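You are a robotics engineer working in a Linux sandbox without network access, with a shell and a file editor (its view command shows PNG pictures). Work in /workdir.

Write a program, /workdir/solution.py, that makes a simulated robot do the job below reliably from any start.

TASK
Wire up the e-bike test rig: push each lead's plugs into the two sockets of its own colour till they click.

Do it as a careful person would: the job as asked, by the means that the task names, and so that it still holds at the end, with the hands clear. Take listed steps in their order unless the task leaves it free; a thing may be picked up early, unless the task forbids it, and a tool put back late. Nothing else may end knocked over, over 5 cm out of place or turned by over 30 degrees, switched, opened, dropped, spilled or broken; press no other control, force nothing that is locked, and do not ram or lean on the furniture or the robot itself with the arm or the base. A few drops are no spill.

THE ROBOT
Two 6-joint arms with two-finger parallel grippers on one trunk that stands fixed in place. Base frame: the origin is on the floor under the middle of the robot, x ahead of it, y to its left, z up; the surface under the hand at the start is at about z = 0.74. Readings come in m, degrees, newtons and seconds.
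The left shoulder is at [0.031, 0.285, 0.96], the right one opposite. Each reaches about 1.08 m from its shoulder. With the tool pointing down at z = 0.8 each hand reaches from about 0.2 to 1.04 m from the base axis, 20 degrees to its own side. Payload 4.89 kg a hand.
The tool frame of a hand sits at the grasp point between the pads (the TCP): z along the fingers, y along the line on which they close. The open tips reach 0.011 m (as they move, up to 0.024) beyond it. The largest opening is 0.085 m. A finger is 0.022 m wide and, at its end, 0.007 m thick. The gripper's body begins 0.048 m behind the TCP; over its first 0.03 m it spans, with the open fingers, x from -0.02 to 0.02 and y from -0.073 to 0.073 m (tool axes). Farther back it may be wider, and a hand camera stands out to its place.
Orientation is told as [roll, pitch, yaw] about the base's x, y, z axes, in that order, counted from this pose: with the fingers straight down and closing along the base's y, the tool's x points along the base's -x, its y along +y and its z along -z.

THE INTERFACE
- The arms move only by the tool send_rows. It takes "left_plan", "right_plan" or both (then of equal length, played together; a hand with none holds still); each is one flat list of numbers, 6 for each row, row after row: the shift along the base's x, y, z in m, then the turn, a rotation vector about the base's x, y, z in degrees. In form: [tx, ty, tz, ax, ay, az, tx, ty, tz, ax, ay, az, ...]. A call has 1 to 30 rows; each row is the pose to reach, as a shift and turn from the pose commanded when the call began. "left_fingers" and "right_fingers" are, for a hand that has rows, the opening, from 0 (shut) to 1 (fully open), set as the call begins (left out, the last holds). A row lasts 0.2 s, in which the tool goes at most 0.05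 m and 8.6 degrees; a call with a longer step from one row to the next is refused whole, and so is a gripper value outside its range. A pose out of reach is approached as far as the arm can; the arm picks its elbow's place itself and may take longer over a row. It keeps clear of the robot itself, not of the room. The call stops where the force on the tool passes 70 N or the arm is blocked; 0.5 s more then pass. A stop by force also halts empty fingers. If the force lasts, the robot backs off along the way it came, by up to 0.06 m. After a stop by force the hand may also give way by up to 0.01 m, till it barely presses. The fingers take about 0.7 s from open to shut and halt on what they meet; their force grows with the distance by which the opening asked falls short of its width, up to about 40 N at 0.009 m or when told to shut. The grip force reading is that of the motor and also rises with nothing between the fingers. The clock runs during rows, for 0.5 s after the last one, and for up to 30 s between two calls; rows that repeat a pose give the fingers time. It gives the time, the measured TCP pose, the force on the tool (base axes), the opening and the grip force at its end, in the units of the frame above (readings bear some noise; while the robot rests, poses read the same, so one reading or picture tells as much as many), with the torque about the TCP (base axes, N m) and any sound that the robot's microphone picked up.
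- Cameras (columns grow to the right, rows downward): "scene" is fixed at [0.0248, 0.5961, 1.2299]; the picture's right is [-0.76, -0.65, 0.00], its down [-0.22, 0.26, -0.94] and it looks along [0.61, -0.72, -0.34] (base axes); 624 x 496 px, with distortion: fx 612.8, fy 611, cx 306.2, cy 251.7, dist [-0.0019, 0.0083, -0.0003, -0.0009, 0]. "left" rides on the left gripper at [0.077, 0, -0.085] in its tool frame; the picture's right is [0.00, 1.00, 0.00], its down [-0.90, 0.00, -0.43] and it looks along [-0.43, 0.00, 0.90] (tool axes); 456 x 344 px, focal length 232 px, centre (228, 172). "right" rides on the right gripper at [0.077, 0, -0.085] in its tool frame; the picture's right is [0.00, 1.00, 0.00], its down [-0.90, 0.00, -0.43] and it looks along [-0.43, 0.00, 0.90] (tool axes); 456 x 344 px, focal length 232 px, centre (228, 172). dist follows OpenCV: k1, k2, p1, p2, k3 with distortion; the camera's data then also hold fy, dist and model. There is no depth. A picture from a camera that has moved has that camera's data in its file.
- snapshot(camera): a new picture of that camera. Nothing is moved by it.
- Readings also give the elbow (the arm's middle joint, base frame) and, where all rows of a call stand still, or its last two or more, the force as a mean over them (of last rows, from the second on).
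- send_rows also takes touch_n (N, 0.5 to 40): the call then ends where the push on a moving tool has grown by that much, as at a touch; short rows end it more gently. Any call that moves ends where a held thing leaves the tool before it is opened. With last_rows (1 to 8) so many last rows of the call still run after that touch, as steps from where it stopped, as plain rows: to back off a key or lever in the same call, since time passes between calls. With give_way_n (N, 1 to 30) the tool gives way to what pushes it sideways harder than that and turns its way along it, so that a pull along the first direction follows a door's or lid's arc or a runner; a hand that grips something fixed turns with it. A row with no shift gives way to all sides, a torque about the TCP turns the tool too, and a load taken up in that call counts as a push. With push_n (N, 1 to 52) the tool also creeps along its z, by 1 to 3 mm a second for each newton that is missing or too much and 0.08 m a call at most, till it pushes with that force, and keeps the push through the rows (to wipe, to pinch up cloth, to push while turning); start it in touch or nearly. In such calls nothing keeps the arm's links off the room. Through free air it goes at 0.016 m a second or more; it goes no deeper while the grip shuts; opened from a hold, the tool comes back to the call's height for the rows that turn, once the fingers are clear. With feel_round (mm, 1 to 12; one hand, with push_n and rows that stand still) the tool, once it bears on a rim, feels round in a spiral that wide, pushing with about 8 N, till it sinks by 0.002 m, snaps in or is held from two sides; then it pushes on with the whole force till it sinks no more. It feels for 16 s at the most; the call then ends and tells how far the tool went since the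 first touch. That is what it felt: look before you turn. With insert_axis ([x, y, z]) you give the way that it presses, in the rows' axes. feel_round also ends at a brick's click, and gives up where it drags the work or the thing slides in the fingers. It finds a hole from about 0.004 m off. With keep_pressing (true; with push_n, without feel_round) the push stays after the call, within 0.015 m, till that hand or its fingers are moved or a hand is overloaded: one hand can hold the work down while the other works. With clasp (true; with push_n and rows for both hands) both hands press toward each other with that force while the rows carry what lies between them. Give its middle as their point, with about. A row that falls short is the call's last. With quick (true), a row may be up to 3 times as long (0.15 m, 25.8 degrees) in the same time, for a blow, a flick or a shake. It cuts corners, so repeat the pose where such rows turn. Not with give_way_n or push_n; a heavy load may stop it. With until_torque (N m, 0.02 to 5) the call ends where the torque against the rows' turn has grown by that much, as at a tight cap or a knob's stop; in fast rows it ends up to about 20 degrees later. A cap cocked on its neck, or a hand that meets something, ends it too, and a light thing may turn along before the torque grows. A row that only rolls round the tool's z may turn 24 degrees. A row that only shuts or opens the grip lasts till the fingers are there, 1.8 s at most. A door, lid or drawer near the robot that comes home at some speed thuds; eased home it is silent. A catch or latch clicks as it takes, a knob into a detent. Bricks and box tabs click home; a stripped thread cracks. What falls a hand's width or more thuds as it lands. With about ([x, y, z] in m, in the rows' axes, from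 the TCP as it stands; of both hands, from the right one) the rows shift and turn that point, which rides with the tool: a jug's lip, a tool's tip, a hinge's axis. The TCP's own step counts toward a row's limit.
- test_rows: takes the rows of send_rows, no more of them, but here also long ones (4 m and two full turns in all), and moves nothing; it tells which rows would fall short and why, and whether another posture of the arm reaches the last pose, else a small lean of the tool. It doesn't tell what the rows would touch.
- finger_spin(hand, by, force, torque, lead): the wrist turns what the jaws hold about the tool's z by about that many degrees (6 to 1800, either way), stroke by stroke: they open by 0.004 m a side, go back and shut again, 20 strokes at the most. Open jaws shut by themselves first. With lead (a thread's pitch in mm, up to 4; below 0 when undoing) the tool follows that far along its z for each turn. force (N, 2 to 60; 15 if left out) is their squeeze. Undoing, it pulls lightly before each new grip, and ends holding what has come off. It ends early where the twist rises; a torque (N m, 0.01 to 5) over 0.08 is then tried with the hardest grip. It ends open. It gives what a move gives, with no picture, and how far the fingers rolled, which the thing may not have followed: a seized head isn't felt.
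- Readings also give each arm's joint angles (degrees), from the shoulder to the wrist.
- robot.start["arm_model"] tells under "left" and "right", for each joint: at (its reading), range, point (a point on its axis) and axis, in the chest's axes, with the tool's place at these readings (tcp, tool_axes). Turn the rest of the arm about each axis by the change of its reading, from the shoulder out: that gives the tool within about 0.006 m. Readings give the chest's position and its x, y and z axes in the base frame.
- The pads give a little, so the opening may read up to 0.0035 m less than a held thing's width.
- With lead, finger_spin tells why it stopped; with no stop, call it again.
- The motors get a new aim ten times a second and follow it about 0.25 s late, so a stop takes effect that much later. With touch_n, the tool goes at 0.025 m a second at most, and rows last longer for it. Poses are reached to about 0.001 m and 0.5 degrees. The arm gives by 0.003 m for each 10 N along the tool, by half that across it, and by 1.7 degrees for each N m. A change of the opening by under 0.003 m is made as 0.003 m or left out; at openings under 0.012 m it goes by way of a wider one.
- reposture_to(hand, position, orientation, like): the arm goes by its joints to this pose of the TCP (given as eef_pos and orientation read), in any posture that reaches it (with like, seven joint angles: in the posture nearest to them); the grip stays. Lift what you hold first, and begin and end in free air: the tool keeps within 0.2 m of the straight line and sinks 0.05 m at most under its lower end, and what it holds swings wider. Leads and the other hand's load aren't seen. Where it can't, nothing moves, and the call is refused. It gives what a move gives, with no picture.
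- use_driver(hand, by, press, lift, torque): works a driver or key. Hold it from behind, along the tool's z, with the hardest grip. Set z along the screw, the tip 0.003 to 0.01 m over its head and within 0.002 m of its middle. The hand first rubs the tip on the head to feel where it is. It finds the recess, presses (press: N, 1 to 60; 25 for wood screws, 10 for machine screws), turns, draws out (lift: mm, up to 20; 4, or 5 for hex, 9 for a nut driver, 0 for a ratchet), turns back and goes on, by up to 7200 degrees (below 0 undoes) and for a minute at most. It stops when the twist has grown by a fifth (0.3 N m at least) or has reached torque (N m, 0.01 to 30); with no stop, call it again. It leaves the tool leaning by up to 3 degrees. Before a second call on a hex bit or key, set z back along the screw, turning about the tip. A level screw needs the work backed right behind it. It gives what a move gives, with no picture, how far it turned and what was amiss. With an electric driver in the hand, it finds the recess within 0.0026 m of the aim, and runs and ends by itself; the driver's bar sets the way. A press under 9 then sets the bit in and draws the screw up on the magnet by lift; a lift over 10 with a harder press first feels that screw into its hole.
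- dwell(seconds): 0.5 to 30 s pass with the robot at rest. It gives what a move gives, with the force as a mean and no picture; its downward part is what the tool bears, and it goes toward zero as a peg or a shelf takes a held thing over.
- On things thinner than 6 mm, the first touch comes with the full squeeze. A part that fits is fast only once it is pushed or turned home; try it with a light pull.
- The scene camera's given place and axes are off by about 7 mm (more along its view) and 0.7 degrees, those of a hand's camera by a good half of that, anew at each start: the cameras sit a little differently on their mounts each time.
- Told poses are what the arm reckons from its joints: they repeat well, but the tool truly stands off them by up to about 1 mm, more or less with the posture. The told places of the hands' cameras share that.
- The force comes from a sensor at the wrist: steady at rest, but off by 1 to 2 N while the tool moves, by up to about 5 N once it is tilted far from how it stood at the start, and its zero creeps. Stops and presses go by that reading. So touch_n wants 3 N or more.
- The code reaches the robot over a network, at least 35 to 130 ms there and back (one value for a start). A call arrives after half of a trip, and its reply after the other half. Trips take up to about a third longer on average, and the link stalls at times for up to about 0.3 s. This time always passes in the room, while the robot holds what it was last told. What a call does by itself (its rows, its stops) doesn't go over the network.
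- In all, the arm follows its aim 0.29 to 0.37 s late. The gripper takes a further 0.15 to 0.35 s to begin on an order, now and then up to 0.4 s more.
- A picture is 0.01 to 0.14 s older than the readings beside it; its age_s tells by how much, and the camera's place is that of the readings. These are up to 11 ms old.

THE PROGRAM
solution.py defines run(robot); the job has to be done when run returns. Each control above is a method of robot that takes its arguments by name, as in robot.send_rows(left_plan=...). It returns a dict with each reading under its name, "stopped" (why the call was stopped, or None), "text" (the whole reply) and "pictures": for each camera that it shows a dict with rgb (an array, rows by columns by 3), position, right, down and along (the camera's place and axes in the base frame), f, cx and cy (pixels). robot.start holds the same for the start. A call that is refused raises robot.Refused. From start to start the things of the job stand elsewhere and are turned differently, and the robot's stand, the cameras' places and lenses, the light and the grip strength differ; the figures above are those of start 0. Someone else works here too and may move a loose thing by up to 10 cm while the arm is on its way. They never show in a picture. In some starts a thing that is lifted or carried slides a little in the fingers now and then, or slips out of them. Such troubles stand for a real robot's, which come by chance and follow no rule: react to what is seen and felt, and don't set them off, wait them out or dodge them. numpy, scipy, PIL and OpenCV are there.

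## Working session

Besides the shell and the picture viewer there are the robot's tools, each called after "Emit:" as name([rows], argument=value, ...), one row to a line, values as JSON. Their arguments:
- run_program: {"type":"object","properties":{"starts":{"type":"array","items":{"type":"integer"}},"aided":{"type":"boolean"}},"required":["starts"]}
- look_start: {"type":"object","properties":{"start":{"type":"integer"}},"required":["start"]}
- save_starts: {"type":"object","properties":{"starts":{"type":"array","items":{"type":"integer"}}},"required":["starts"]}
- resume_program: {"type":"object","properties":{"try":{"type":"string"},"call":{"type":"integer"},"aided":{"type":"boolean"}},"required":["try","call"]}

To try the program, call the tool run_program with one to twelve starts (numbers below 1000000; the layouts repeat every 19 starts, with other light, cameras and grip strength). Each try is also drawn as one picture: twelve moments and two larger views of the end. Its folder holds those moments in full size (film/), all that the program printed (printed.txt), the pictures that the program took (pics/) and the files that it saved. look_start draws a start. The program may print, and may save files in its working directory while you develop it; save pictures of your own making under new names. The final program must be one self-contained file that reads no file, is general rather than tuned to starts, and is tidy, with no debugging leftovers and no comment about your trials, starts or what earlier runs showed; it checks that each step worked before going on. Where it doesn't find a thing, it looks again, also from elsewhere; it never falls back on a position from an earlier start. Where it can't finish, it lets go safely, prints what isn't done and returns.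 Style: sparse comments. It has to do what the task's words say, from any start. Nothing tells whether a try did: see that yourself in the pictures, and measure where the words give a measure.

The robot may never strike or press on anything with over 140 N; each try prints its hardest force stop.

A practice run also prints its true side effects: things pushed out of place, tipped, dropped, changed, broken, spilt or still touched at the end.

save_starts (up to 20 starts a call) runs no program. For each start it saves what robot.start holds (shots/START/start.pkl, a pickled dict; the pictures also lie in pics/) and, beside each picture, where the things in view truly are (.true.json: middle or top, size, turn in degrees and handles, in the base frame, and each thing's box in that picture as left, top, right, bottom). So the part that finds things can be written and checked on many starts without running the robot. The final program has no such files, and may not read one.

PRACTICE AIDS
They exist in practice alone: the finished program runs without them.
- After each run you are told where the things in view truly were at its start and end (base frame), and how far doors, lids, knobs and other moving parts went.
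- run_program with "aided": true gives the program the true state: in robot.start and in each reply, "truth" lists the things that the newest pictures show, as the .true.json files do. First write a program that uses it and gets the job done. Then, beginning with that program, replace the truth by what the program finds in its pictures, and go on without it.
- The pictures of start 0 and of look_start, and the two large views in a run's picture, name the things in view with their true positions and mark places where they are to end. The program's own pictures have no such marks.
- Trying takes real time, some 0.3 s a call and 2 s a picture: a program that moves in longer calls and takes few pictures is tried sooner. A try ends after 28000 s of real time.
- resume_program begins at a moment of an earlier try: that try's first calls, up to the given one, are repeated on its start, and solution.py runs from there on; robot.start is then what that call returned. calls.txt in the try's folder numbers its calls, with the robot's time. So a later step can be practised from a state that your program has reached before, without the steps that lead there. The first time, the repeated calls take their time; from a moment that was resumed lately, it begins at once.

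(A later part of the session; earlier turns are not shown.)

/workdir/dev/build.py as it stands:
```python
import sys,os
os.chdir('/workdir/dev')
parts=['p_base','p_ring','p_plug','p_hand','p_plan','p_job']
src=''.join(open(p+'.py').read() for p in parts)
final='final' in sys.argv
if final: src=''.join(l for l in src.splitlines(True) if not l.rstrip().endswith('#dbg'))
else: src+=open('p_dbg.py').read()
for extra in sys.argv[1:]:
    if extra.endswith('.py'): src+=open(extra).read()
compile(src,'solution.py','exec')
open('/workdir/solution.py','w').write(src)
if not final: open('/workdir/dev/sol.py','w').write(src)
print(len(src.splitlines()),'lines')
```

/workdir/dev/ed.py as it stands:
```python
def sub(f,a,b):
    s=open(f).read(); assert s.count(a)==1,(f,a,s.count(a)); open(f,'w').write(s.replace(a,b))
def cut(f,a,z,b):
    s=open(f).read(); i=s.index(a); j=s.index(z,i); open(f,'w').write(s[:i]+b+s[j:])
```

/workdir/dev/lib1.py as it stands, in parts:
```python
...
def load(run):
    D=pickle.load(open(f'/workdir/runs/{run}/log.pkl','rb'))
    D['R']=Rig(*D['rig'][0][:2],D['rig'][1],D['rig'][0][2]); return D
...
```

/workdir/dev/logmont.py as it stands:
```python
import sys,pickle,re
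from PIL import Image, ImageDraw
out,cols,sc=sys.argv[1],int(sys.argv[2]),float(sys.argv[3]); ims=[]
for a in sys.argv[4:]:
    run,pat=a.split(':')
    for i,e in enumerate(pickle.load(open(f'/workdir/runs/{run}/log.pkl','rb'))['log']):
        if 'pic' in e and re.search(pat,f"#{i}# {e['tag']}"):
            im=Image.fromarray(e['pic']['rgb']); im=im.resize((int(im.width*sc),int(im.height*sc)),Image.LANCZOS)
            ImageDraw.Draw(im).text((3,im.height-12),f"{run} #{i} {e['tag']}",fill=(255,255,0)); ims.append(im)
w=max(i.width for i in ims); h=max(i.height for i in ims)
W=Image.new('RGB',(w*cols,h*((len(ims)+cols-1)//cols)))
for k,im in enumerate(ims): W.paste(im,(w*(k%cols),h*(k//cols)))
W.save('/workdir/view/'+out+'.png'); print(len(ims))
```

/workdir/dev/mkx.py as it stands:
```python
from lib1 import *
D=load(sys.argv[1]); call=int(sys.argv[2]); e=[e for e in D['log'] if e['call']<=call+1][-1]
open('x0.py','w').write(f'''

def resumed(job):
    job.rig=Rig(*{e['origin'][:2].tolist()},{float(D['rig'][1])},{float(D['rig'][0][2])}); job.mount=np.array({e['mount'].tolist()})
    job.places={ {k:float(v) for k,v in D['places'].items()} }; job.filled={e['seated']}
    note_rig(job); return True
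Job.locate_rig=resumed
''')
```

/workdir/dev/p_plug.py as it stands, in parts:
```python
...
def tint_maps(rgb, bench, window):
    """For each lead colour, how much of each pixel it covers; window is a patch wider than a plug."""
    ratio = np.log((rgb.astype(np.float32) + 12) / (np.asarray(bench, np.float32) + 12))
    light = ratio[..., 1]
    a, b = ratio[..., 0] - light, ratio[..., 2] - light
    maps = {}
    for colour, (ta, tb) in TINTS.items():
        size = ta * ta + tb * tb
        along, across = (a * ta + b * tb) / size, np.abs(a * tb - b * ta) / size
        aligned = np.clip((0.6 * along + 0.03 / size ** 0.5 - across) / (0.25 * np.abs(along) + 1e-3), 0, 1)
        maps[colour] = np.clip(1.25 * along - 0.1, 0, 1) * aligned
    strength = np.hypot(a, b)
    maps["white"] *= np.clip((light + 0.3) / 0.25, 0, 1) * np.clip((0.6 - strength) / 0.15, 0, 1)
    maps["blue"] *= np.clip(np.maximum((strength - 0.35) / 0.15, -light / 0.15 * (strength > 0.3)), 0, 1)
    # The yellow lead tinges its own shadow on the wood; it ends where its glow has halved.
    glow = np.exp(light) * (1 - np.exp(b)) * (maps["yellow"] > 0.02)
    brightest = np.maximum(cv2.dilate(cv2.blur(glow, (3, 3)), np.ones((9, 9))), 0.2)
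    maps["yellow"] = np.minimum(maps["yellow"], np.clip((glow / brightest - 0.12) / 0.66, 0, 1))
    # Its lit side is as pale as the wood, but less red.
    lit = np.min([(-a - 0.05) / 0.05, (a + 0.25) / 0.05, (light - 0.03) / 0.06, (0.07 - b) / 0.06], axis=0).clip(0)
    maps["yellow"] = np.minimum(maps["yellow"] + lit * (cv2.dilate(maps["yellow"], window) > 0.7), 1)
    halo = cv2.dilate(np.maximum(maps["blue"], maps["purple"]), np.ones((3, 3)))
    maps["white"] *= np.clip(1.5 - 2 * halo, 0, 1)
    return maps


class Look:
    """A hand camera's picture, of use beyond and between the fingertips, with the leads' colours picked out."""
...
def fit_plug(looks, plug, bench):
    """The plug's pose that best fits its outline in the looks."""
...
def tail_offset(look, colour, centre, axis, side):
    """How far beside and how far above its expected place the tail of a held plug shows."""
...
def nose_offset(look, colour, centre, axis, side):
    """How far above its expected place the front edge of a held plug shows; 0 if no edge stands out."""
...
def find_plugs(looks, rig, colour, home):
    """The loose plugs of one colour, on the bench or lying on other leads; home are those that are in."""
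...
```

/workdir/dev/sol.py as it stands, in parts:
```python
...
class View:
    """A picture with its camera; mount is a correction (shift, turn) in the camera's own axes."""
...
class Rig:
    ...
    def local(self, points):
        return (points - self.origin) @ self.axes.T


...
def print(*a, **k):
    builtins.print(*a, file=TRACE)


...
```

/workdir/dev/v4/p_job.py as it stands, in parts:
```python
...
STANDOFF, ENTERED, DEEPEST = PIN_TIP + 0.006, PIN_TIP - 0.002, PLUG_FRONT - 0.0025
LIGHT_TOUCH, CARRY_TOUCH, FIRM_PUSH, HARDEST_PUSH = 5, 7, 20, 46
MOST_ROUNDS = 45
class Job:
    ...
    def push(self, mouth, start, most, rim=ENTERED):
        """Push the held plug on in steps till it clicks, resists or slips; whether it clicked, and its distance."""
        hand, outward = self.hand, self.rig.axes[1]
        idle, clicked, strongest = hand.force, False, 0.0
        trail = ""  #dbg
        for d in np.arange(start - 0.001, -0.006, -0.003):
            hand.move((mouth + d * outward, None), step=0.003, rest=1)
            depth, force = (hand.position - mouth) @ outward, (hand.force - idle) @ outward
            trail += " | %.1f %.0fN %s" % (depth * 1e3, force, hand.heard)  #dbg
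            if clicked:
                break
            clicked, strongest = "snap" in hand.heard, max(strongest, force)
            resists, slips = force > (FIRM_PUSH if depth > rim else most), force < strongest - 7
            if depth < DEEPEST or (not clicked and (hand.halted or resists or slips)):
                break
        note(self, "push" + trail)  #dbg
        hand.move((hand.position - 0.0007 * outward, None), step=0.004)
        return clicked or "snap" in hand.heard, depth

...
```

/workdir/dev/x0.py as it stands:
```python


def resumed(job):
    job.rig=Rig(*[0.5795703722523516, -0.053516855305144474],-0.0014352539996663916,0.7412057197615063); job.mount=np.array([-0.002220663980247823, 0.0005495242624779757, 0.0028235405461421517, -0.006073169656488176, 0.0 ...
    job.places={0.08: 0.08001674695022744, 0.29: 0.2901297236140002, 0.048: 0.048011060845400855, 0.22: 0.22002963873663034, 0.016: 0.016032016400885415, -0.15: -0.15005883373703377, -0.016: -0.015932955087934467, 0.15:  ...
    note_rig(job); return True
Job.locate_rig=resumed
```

```bash
cd /workdir/dev; sed -i 's/cv2.dilate(maps\["yellow"\], window) > 0.7/cv2.dilate(maps["yellow"], window) > 0.5/' p_plug.py; python build.py; cat > t_yy.py <<'E'
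from lib1 import *
import sol, sol_old
np.set_printoptions(precision=1,suppress=True,linewidth=200)
for f in sorted(glob.glob('/workdir/runs/02[03]_start*/log.pkl'))[int(sys.argv[1])::2]:
    run=f.split('/')[-2]; D=load(run); L=D['log']; R=D['R']; out=[]
    for i,e in enumerate(L):
        if e['tag']=='pre' and e['colour']=='yellow' and L[i-1]['tag']=='hover' and all(L[j]['tag']=='survey' for j in range(i-5,i-1)):
            row=[]
            for m in (sol_old,sol):
                R.origin=e['origin']
                lk=lambda j:m.Look(View(L[j]['pic'],L[j]['mount']),R,L[j]['tips'])
                l=lk(i); c=e['p']+e['R']@e['held']
                a,t=m.tail_offset(l,'yellow',c,-R.axes[1],e['R'][:,1]); n=m.nose_offset(l,'yellow',c,-R.axes[1],e['R'][:,1])
                looks=[lk(j) for j in range(i-5,i)]; h=L[i-1]; aim=h['p']+0.095*h['R'][:,2]
                ps=sol_old.find_plugs(looks[:4],R,'yellow',2)
                if not ps: continue
                p=min(ps,key=lambda p:np.linalg.norm(p.centre-aim)); p=m.fit_plug(looks+looks[-1:],p,R.bench)
                row.append('a%5.1f t%3.0f n%4.1f | %s p%.0f %.2f'%(a*1e3,t*1e3,n*1e3,R.local(p.centre)*1e3,np.degrees(p.pitch),p.score))
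            print(run,i,'  =>  '.join(row),flush=True)
E
(OMP_NUM_THREADS=1 python t_yy.py 0 > /tmp/y0.txt 2>&1 &); OMP_NUM_THREADS=1 python t_yy.py 1 > /tmp/y1.txt 2>&1; sleep 15; cat /tmp/y0.txt /tmp/y1.txt | sort | cut -c5-
```

```text
1546 lines
start39 41 a  0.0 t  0 n 0.5 | [-253.8  139.2    6. ] p0 0.93  =>  a  0.0 t  0 n 0.5 | [-253.8  139.2    6. ] p0 0.93
start39 47 a  0.0 t  1 n 0.5 | [-244.   116.     5.5] p0 0.95  =>  a  0.0 t  1 n 0.5 | [-244.   116.     5.5] p0 0.95
start40 41 a -0.5 t  1 n 0.0 | [-226.   152.5    6.3] p0 0.97  =>  a -0.5 t  1 n 0.0 | [-226.   152.5    6.3] p0 0.97
start40 47 a  0.8 t  0 n 0.5 | [-240.5  121.3    5.8] p0 0.96  =>  a  0.8 t  0 n 0.5 | [-240.5  121.3    5.8] p0 0.96
start41 17 a -0.5 t  1 n 0.0 | [-248.6   49.9    6.3] p0 0.84  =>  a -0.5 t  0 n 0.0 | [-248.8   50.     6.3] p0 0.85
start41 23 a  0.2 t  3 n 0.0 | [-235.1   61.8    6.8] p0 0.88  =>  a  0.2 t  3 n 0.0 | [-235.1   61.8    6.8] p0 0.88
start42 41 a -0.2 t  2 n 0.5 | [-293.7   98.     6.5] p0 0.87  =>  a -0.2 t  2 n 0.5 | [-293.7   98.     6.5] p0 0.87
start42 47 a  0.0 t  2 n 0.0 | [-216.5   45.8    7. ] p0 0.84  =>  a  0.0 t  2 n 0.0 | [-216.5   45.8    7. ] p0 0.84
start43 17 a  0.2 t  1 n-0.5 | [-278.    43.2    6.8] p0 0.94  =>  a  0.2 t  1 n-0.5 | [-278.    43.2    6.8] p0 0.94
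start43 23 a  0.0 t  1 n-0.5 | [-222.5   41.     7.3] p0 0.93  =>  a  0.0 t  1 n-0.5 | [-222.5   41.     7.3] p0 0.93
start44 53 a  0.2 t  1 n 0.0 | [-268.4   61.8    6.8] p0 0.93  =>  a  0.2 t  1 n 0.0 | [-268.4   61.8    6.8] p0 0.93
start44 59 a  0.0 t  0 n 0.0 | [-235.5   38.     7.2] p0 0.90  =>  a  0.0 t  0 n 0.0 | [-235.5   38.     7.2] p0 0.90
start45 53 a  0.0 t  1 n 0.0 | [-241.6   96.5    6.5] p0 0.72  =>  a  0.0 t  1 n 0.0 | [-241.6   96.5    6.7] p0 0.75
start45 59 a  0.2 t  2 n 0.5 | [-236.1  111.7    7.5] p0 0.60  =>  a  0.2 t  2 n 0.5 | [-236.9  111.1    6.8] p0 0.78
start46 53 a  0.2 t  1 n 0.0 | [-233.7  167.5    6.8] p0 0.95  =>  a  0.2 t  1 n 0.0 | [-233.7  167.5    6.8] p0 0.95
start46 59 a -0.2 t  1 n 0.0 | [-241.   146.2    6.5] p0 0.95  =>  a -0.2 t  1 n 0.0 | [-241.   146.3    6.6] p0 0.95
start47 17 a  0.2 t  2 n 0.5 | [-216.7  196.1    6. ] p0 0.96  =>  a  0.2 t  2 n 0.5 | [-216.7  196.1    6. ] p0 0.96
start47 23 a  0.2 t  2 n 0.0 | [-243.2  137.6    6.8] p-1 0.97  =>  a  0.2 t  2 n 0.0 | [-243.2  137.6    6.8] p-1 0.97
start48 53 a -0.2 t  1 n 0.0 | [-221.   138.5    6.8] p0 0.93  =>  a -0.2 t  1 n 0.0 | [-221.   138.5    6.8] p0 0.93
start48 59 a -0.2 t  2 n 0.5 | [-237.3  103.3    7.2] p-1 0.93  =>  a -0.2 t  2 n 0.5 | [-237.3  103.3    7.2] p-1 0.93
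start49 17 a -0.2 t  3 n 1.0 | [-236.5  148.7    6.3] p0 0.72  =>  a -0.2 t  4 n 1.0 | [-236.   148.     5.8] p0 0.95
start50 29 a  0.2 t  1 n 0.5 | [-250.   137.7    6. ] p0 0.95  =>  a  0.2 t  1 n 0.5 | [-249.8  137.4    5.8] p0 0.97
start50 35 a -0.2 t  2 n 0.5 | [-241.2  121.6    6.3] p0 0.97  =>  a -0.2 t  2 n 0.5 | [-241.4  121.6    6.5] p0 0.98
start49 17 a -0.2 t  2 n-0.5 | [-236.5  148.2    6.2] p0 0.73  =>  a -0.2 t  1 n-0.5 | [-236.1  147.6    5.8] p0 0.96
start51 29 a  0.0 t  1 n 0.0 | [-209.    45.5    6.5] p0 0.92  =>  a  0.0 t  1 n 0.0 | [-209.    45.5    6.5] p0 0.92
start51 35 a  0.2 t  0 n 0.0 | [-177.8   34.5    6.3] p0 0.92  =>  a  0.2 t  0 n 0.0 | [-177.8   34.5    6.3] p0 0.92
start52 65 a -0.2 t  2 n 0.5 | [-255.   109.     6.3] p0 0.96  =>  a -0.2 t  2 n 0.5 | [-255.   109.     6.3] p0 0.96
start52 71 a  0.0 t  1 n 0.0 | [-202.8   59.5    6.5] p0 0.94  =>  a  0.0 t  1 n 0.5 | [-202.8   59.3    6.5] p0 0.94
start53 17 a -0.2 t  1 n 0.0 | [-147.2   27.5    6.3] p0 0.89  =>  a -0.2 t  1 n 0.0 | [-147.2   27.5    6.3] p0 0.89
start53 23 a  0.5 t  2 n 0.0 | [-187.    40.4    6.8] p0 0.90  =>  a  0.5 t  2 n 0.0 | [-187.    40.4    6.8] p0 0.90
start54 53 a  0.2 t  1 n 0.0 | [-244.5   66.2    6.5] p0 0.90  =>  a  0.2 t  1 n 0.0 | [-244.5   66.2    6.5] p0 0.90
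start54 59 a  0.0 t  0 n 0.0 | [-231.7   86.2    7. ] p-2 0.94  =>  a  0.0 t  0 n 0.0 | [-231.7   86.2    7. ] p-2 0.94
start55 89 a  0.2 t  0 n 1.0 | [-233.   154.9    6.3] p0 0.98  =>  a  0.2 t  0 n 1.0 | [-233.   154.9    6.3] p0 0.98
start55 95 a  0.0 t  0 n-0.5 | [-238.7  157.     7.5] p-1 0.97  =>  a  0.0 t  0 n-0.5 | [-238.7  157.     7.5] p-1 0.98
start56 41 a -0.2 t  0 n 0.0 | [-262.6   40.2    7.1] p0 0.88  =>  a -0.2 t  0 n 0.0 | [-262.6   40.2    7.1] p0 0.88
start56 47 a -0.2 t  1 n 0.5 | [-235.7   73.2    7.2] p-2 0.93  =>  a -0.2 t  1 n 0.5 | [-235.7   73.2    7.2] p-2 0.93
start57 17 a -0.2 t  1 n 0.0 | [-285.2   71.     6.3] p0 0.93  =>  a -0.2 t  1 n 0.0 | [-285.2   71.     6.3] p0 0.93
start57 23 a  0.2 t  1 n-0.5 | [-226.   37.    7.] p0 0.89  =>  a  0.2 t  1 n-0.5 | [-226.   37.    7.] p0 0.89
start58 41 a  0.2 t  0 n 0.5 | [-253.6  139.6    6.3] p0 0.94  =>  a  0.2 t  0 n 0.5 | [-253.6  139.6    6.3] p0 0.94
start58 47 a -0.2 t  1 n 0.0 | [-244.   116.2    6.5] p0 0.97  =>  a -0.2 t  1 n 0.0 | [-244.   116.2    6.5] p0 0.97
start59 41 a  0.0 t  1 n 0.0 | [-225.8  152.7    6.3] p0 0.94  =>  a  0.0 t  1 n 0.0 | [-225.8  152.7    6.3] p0 0.94
start59 47 a  0.0 t  1 n 0.5 | [-240.   122.7    6.3] p0 0.95  =>  a  0.0 t  1 n 0.5 | [-240.   122.7    6.3] p0 0.95
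start60 17 a  0.0 t  0 n 0.5 | [-249.    50.5    6.6] p0 0.72  =>  a  0.0 t  0 n 0.5 | [-248.8   50.2    6.6] p0 0.74
start60 23 a  0.0 t  0 n-1.0 | [-236.    56.9    8.5] p-1 0.87  =>  a  0.0 t  0 n-1.0 | [-236.    56.9    8.3] p0 0.88
start68 53 a  0.0 t  0 n-0.5 | [-236.6  147.6    6. ] p0 0.95  =>  a  0.0 t  0 n-0.5 | [-236.6  147.6    6. ] p0 0.95
start68 59 a -0.2 t  0 n-1.0 | [-238.7  113.     6.7] p0 0.97  =>  a -0.2 t  0 n-1.0 | [-238.7  113.     6.7] p0 0.97
```

```bash
cd /workdir/dev; python mkx.py 023_start68 326; python build.py x0.py; sed -n 322,330p ../runs/023_start68/calls.txt | cut -c1-150
```

```text
1553 lines
322 641.0 s snapshot
323 643.3 s send_rows
324 643.3 s snapshot
325 645.1 s send_rows
326 645.1 s snapshot
327 650.1 s send_rows
328 650.1 s snapshot
329 655.3 s send_rows
330 655.4 s snapshot
```

Emit:
resume_program(try="023_start68", call=326)

```text
start 68: the program ran to its end; ended at 1083 s after 213 calls; force stops 0; side effects: none; picture: runs/024_start68/film.png
truly, at the start (base frame, m): red lead middle [0.876, 0.094, 0.743]; red plug middle [0.875, -0.004, 0.746], turned 167.0 degrees; red plug middle [0.834, 0.006, 0.746], turned 167.0 degrees; purple lead middle [0.743, 0.133, 0.743]; purple plug middle [0.746, 0.036, 0.746], turned 169.0 degrees; purple plug middle [0.705, 0.044, 0.746], turned 169.0 degrees; green lead middle [0.509, 0.126, 0.744]; green plug middle [0.56, 0.046, 0.746], turned -162.0 degrees; green plug middle [0.521, 0.027, 0.747], turned -164.0 degrees; blue lead middle [0.643, 0.087, 0.743]; blue plug middle [0.657, -0.009, 0.746], turned 176.0 degrees; blue plug middle [0.615, -0.006, 0.746], turned 176.0 degrees; white lead middle [0.471, 0.12, 0.745]; white plug middle [0.441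, 0.025, 0.746], turned 152.0 degrees; white plug middle [0.401, 0.052, 0.746], turned 147.0 degrees; yellow lead middle [0.282, 0.168, 0.743]
truly, at the end (base frame, m): red lead middle [0.766, 0.037, 0.768]; red plug middle [0.87, -0.039, 0.78], turned -180.0 degrees; red plug middle [0.66, -0.039, 0.78], turned 179.0 degrees; purple lead middle [0.712, 0.044, 0.764]; purple plug middle [0.8, -0.039, 0.78], turned 180.0 degrees; purple plug middle [0.628, -0.039, 0.78], turned 179.0 degrees; green lead middle [0.619, 0.02, 0.776]; green plug middle [0.564, -0.039, 0.78], turned 179.0 degrees; green plug middle [0.729, -0.039, 0.78], turned -178.0 degrees; blue lead middle [0.513, 0.046, 0.767]; blue plug middle [0.596, -0.039, 0.78], turned 180.0 degrees; blue plug middle [0.43, -0.039, 0.78], turned 179.0 degrees; white lead middle [0.478, 0.022, 0.772]; white plug middle [0.532, -0.039, 0.78], turned 179.0 degrees; white plug middle [0.361, -0.038, 0.78], turned 177.0 degrees; yellow lead middle [0.396, 0.038, 0.773]
#34 call 213 t1083 real 2226 seated 12
All twelve plugs have clicked home.
```

```bash
cd /workdir/dev; cut -c1-200 ../runs/024_start68/trace.txt; python logmont.py a 3 1.45 '024_start68:hover|shifted|snag|blocked|#(1|7|13|19|36)#'
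```

```text
rig [ 0.58  -0.053  0.741] -0.1 mount [-0.488  0.415 -3.211  6.299  8.472 -0.27 ]
#0 call 8 t652 real 1340 seated 11
   gre(0,63,41 73/7 0.80) to 150 [g2]
   body 9.5 b plan 10.9 grip at [ 0. 63. 41.] r6 face 73 lean 15 open 19 low 36.5 entry None exit [-0.  0.] cost 1.5
   shift to [ 34. 120.] turn -7 lift 52 grip at [-92. 130.   2.] r2 face 14 lean 15 open 17 low 0.6 entry [-32.  -0.] exit [-30.   0.] cost 9.0
   !! t675 touch F [-0.3, 1.7, 2.6]
   not taken, short 2.7
#6 call 26 t691 real 1428 seated 11
   gre(1,63,41 74/6 0.81) to 150 [g-0]
   body 8.4 b plan 14.1 grip at [ 1. 63. 41.] r6 face 74 lean 15 open 19 low 36.0 entry None exit [-0.  0.] cost 1.4
   short 0.1 width 0.0
   not taken, short 0.1
#12 call 44 t726 real 1491 seated 11
   gre(2,67,40 74/6 0.82) to 150 [g3]
   body 5.6  plan 7.1 grip at [ 2. 67. 40.] r6 face 74 lean 15 open 19 low 35.5 entry None exit [-0.  0.] cost 1.1
   short -0.2 width 12.8
   !! t747 stopped in row 6 (left hand): the held thing left the tool; the commanded pose is now the measured one F [-0.5, 0.8, -0.3]
   bring failed at [0.031 0.063 0.088] w 0.0
#18 call 62 t761 real 1559 seated 11
   gre(24,69,39 75/0 0.91) to 150 [g3]
   body 11.5  plan 4.4 grip at [24. 69. 39.] r6 face 75 lean 15 open 25 low 34.5 entry None exit [-0.  0.] cost 11.5
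   shift to [ 24. 160.] turn -15 lift 44 grip at [24. 69. 39.] r6 face -83 SKEW23 lean 30 open 29 low 31.5 entry None exit [-0.  0.] cost 2.1
   short 0.1 width 12.8
   !! t788 touch F [-0.7, -2.3, 0.3]
#24 call 80 t806 real 1652 seated 11
   gre(27,156,9 107/-7 0.92) to 150 [g-3]
   body 1.5  grip at [ 27. 156.   9.] r6 face 85 SKEW-23 lean 15 open 29 low 1.3 entry None exit [-0.  0.] cost 1.5
   short -0.2 width 12.4
   pre held [-0.9 -0.  19. ] aside -0.2 up 1 nose 1.0
   push | 20.7 14N  | 17.5 13N snap | 16.5 20N 
#30 call 106 t857 real 1818 seated 12
   again -290 width 12.8
   push | 22.2 9N  | 21.6 20N  | 21.2 25N 
   again -220 width 12.8
   push | 22.0 9N  | 21.5 17N  | 21.1 24N 
   again -150 width 12.8
   push | 21.9 8N  | 21.8 17N  | 21.4 25N 
   again -80 width 12.8
   push | 22.3 9N  | 22.2 16N  | 21.8 26N 
   again -48 width 12.8
   push | 21.9 8N  | 21.7 17N  | 21.6 23N 
   again -16 width 12.8
   push | 21.9 8N  | 21.8 16N  | 21.5 23N 
   again 16 width 12.4
   push | 21.8 8N  | 21.6 16N  | 21.5 23N 
   again 48 width 12.8
   push | 21.7 8N  | 21.5 17N  | 21.3 24N 
   again 80 width 12.8
   push | 21.9 7N  | 21.8 16N  | 21.5 25N 
   again 220 width 12.8
   push | 21.4 8N  | 21.3 14N  | 21.1 23N 
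   again 290 width 12.8
   push | 21.8 6N  | 21.7 13N  | 21.5 22N 
#34 call 213 t1083 real 2226 seated 12
All twelve plugs have clicked home.
14
```

View /workdir/view/a.png

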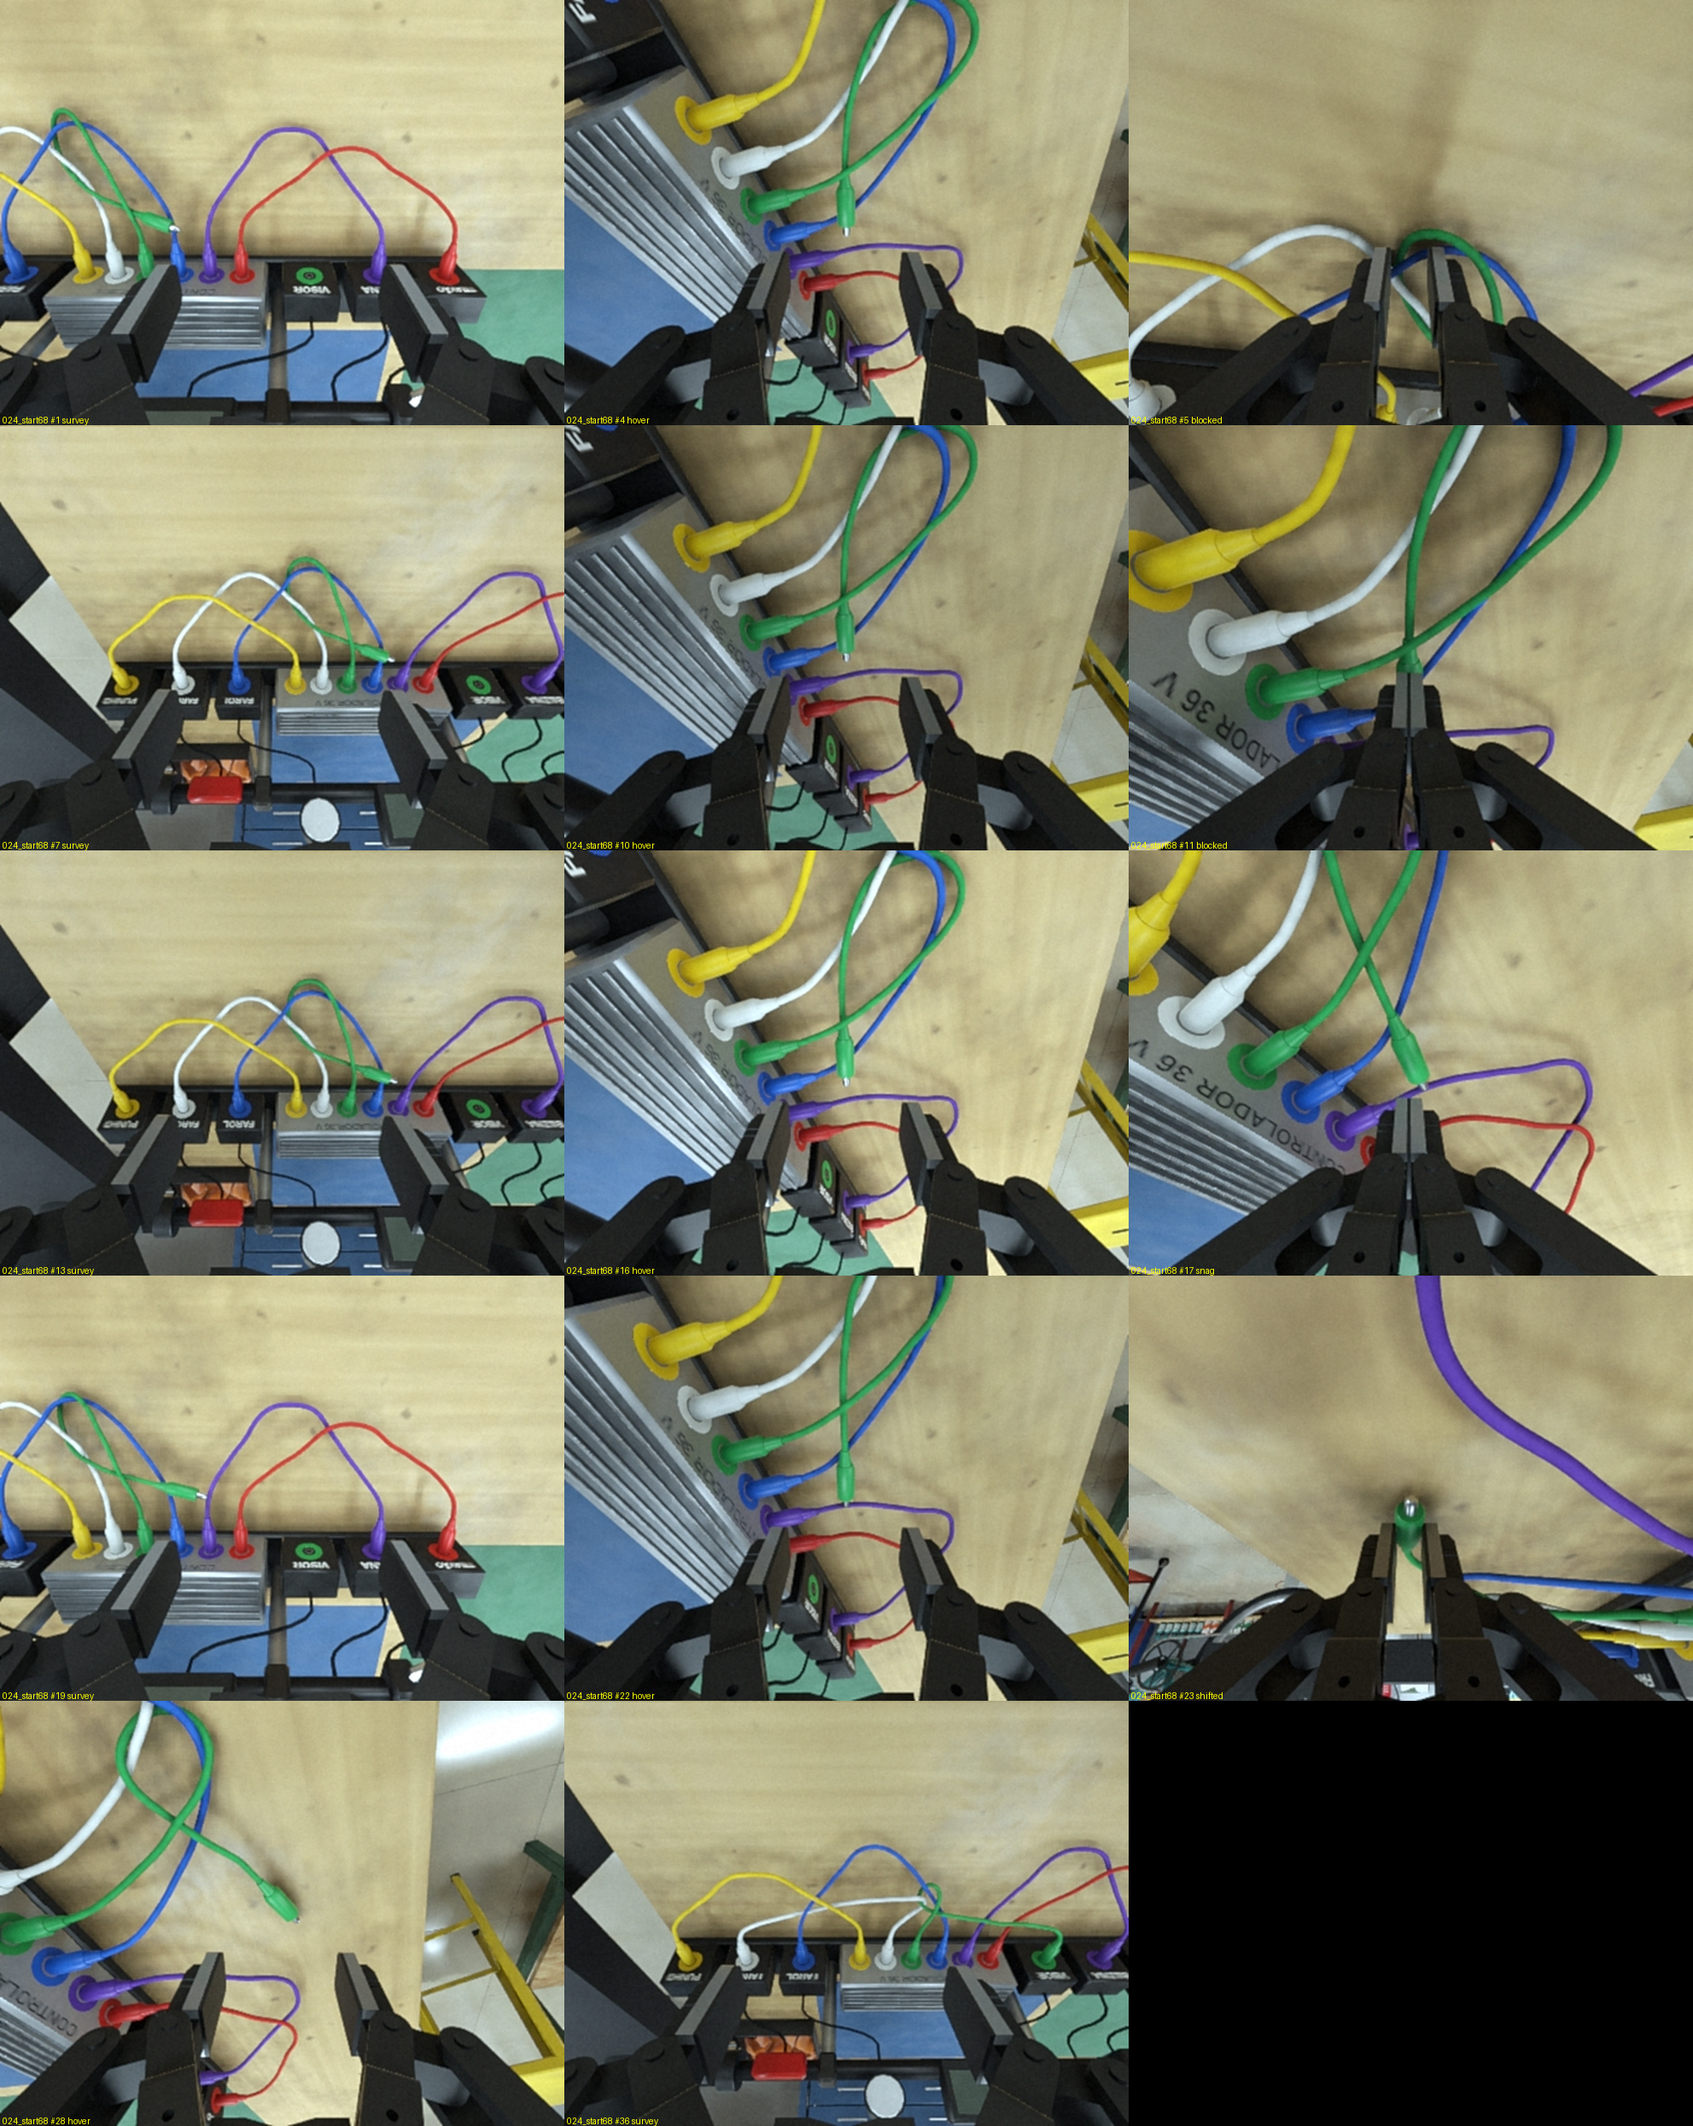

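```bash
cd /workdir/dev; python - <<'E'
from ed import *
sub('p_job.py','LIGHT_TOUCH, CARRY_TOUCH, FIRM_PUSH, HARDEST_PUSH = 5, 7, 20, 46','LIGHT_TOUCH, CARRY_TOUCH, RIM_PUSH, FIRM_PUSH, HARDEST_PUSH = 5, 7, 15, 20, 46')
sub('p_job.py','force > (FIRM_PUSH if depth > rim else most)','force > (RIM_PUSH if depth > rim else most)')
E
python build.py; grep -h "^   push" ../runs/02[03]_*/trace.txt | grep -v "^   push | 2[12]\.. [0-9]N" | awk '{print int($3)}' | sort -n | uniq -c
```

```text
1546 lines
      3 16
     46 17
     54 18
     57 19
    103 20
     30 21
      6 22
      2 23
      1 24
```

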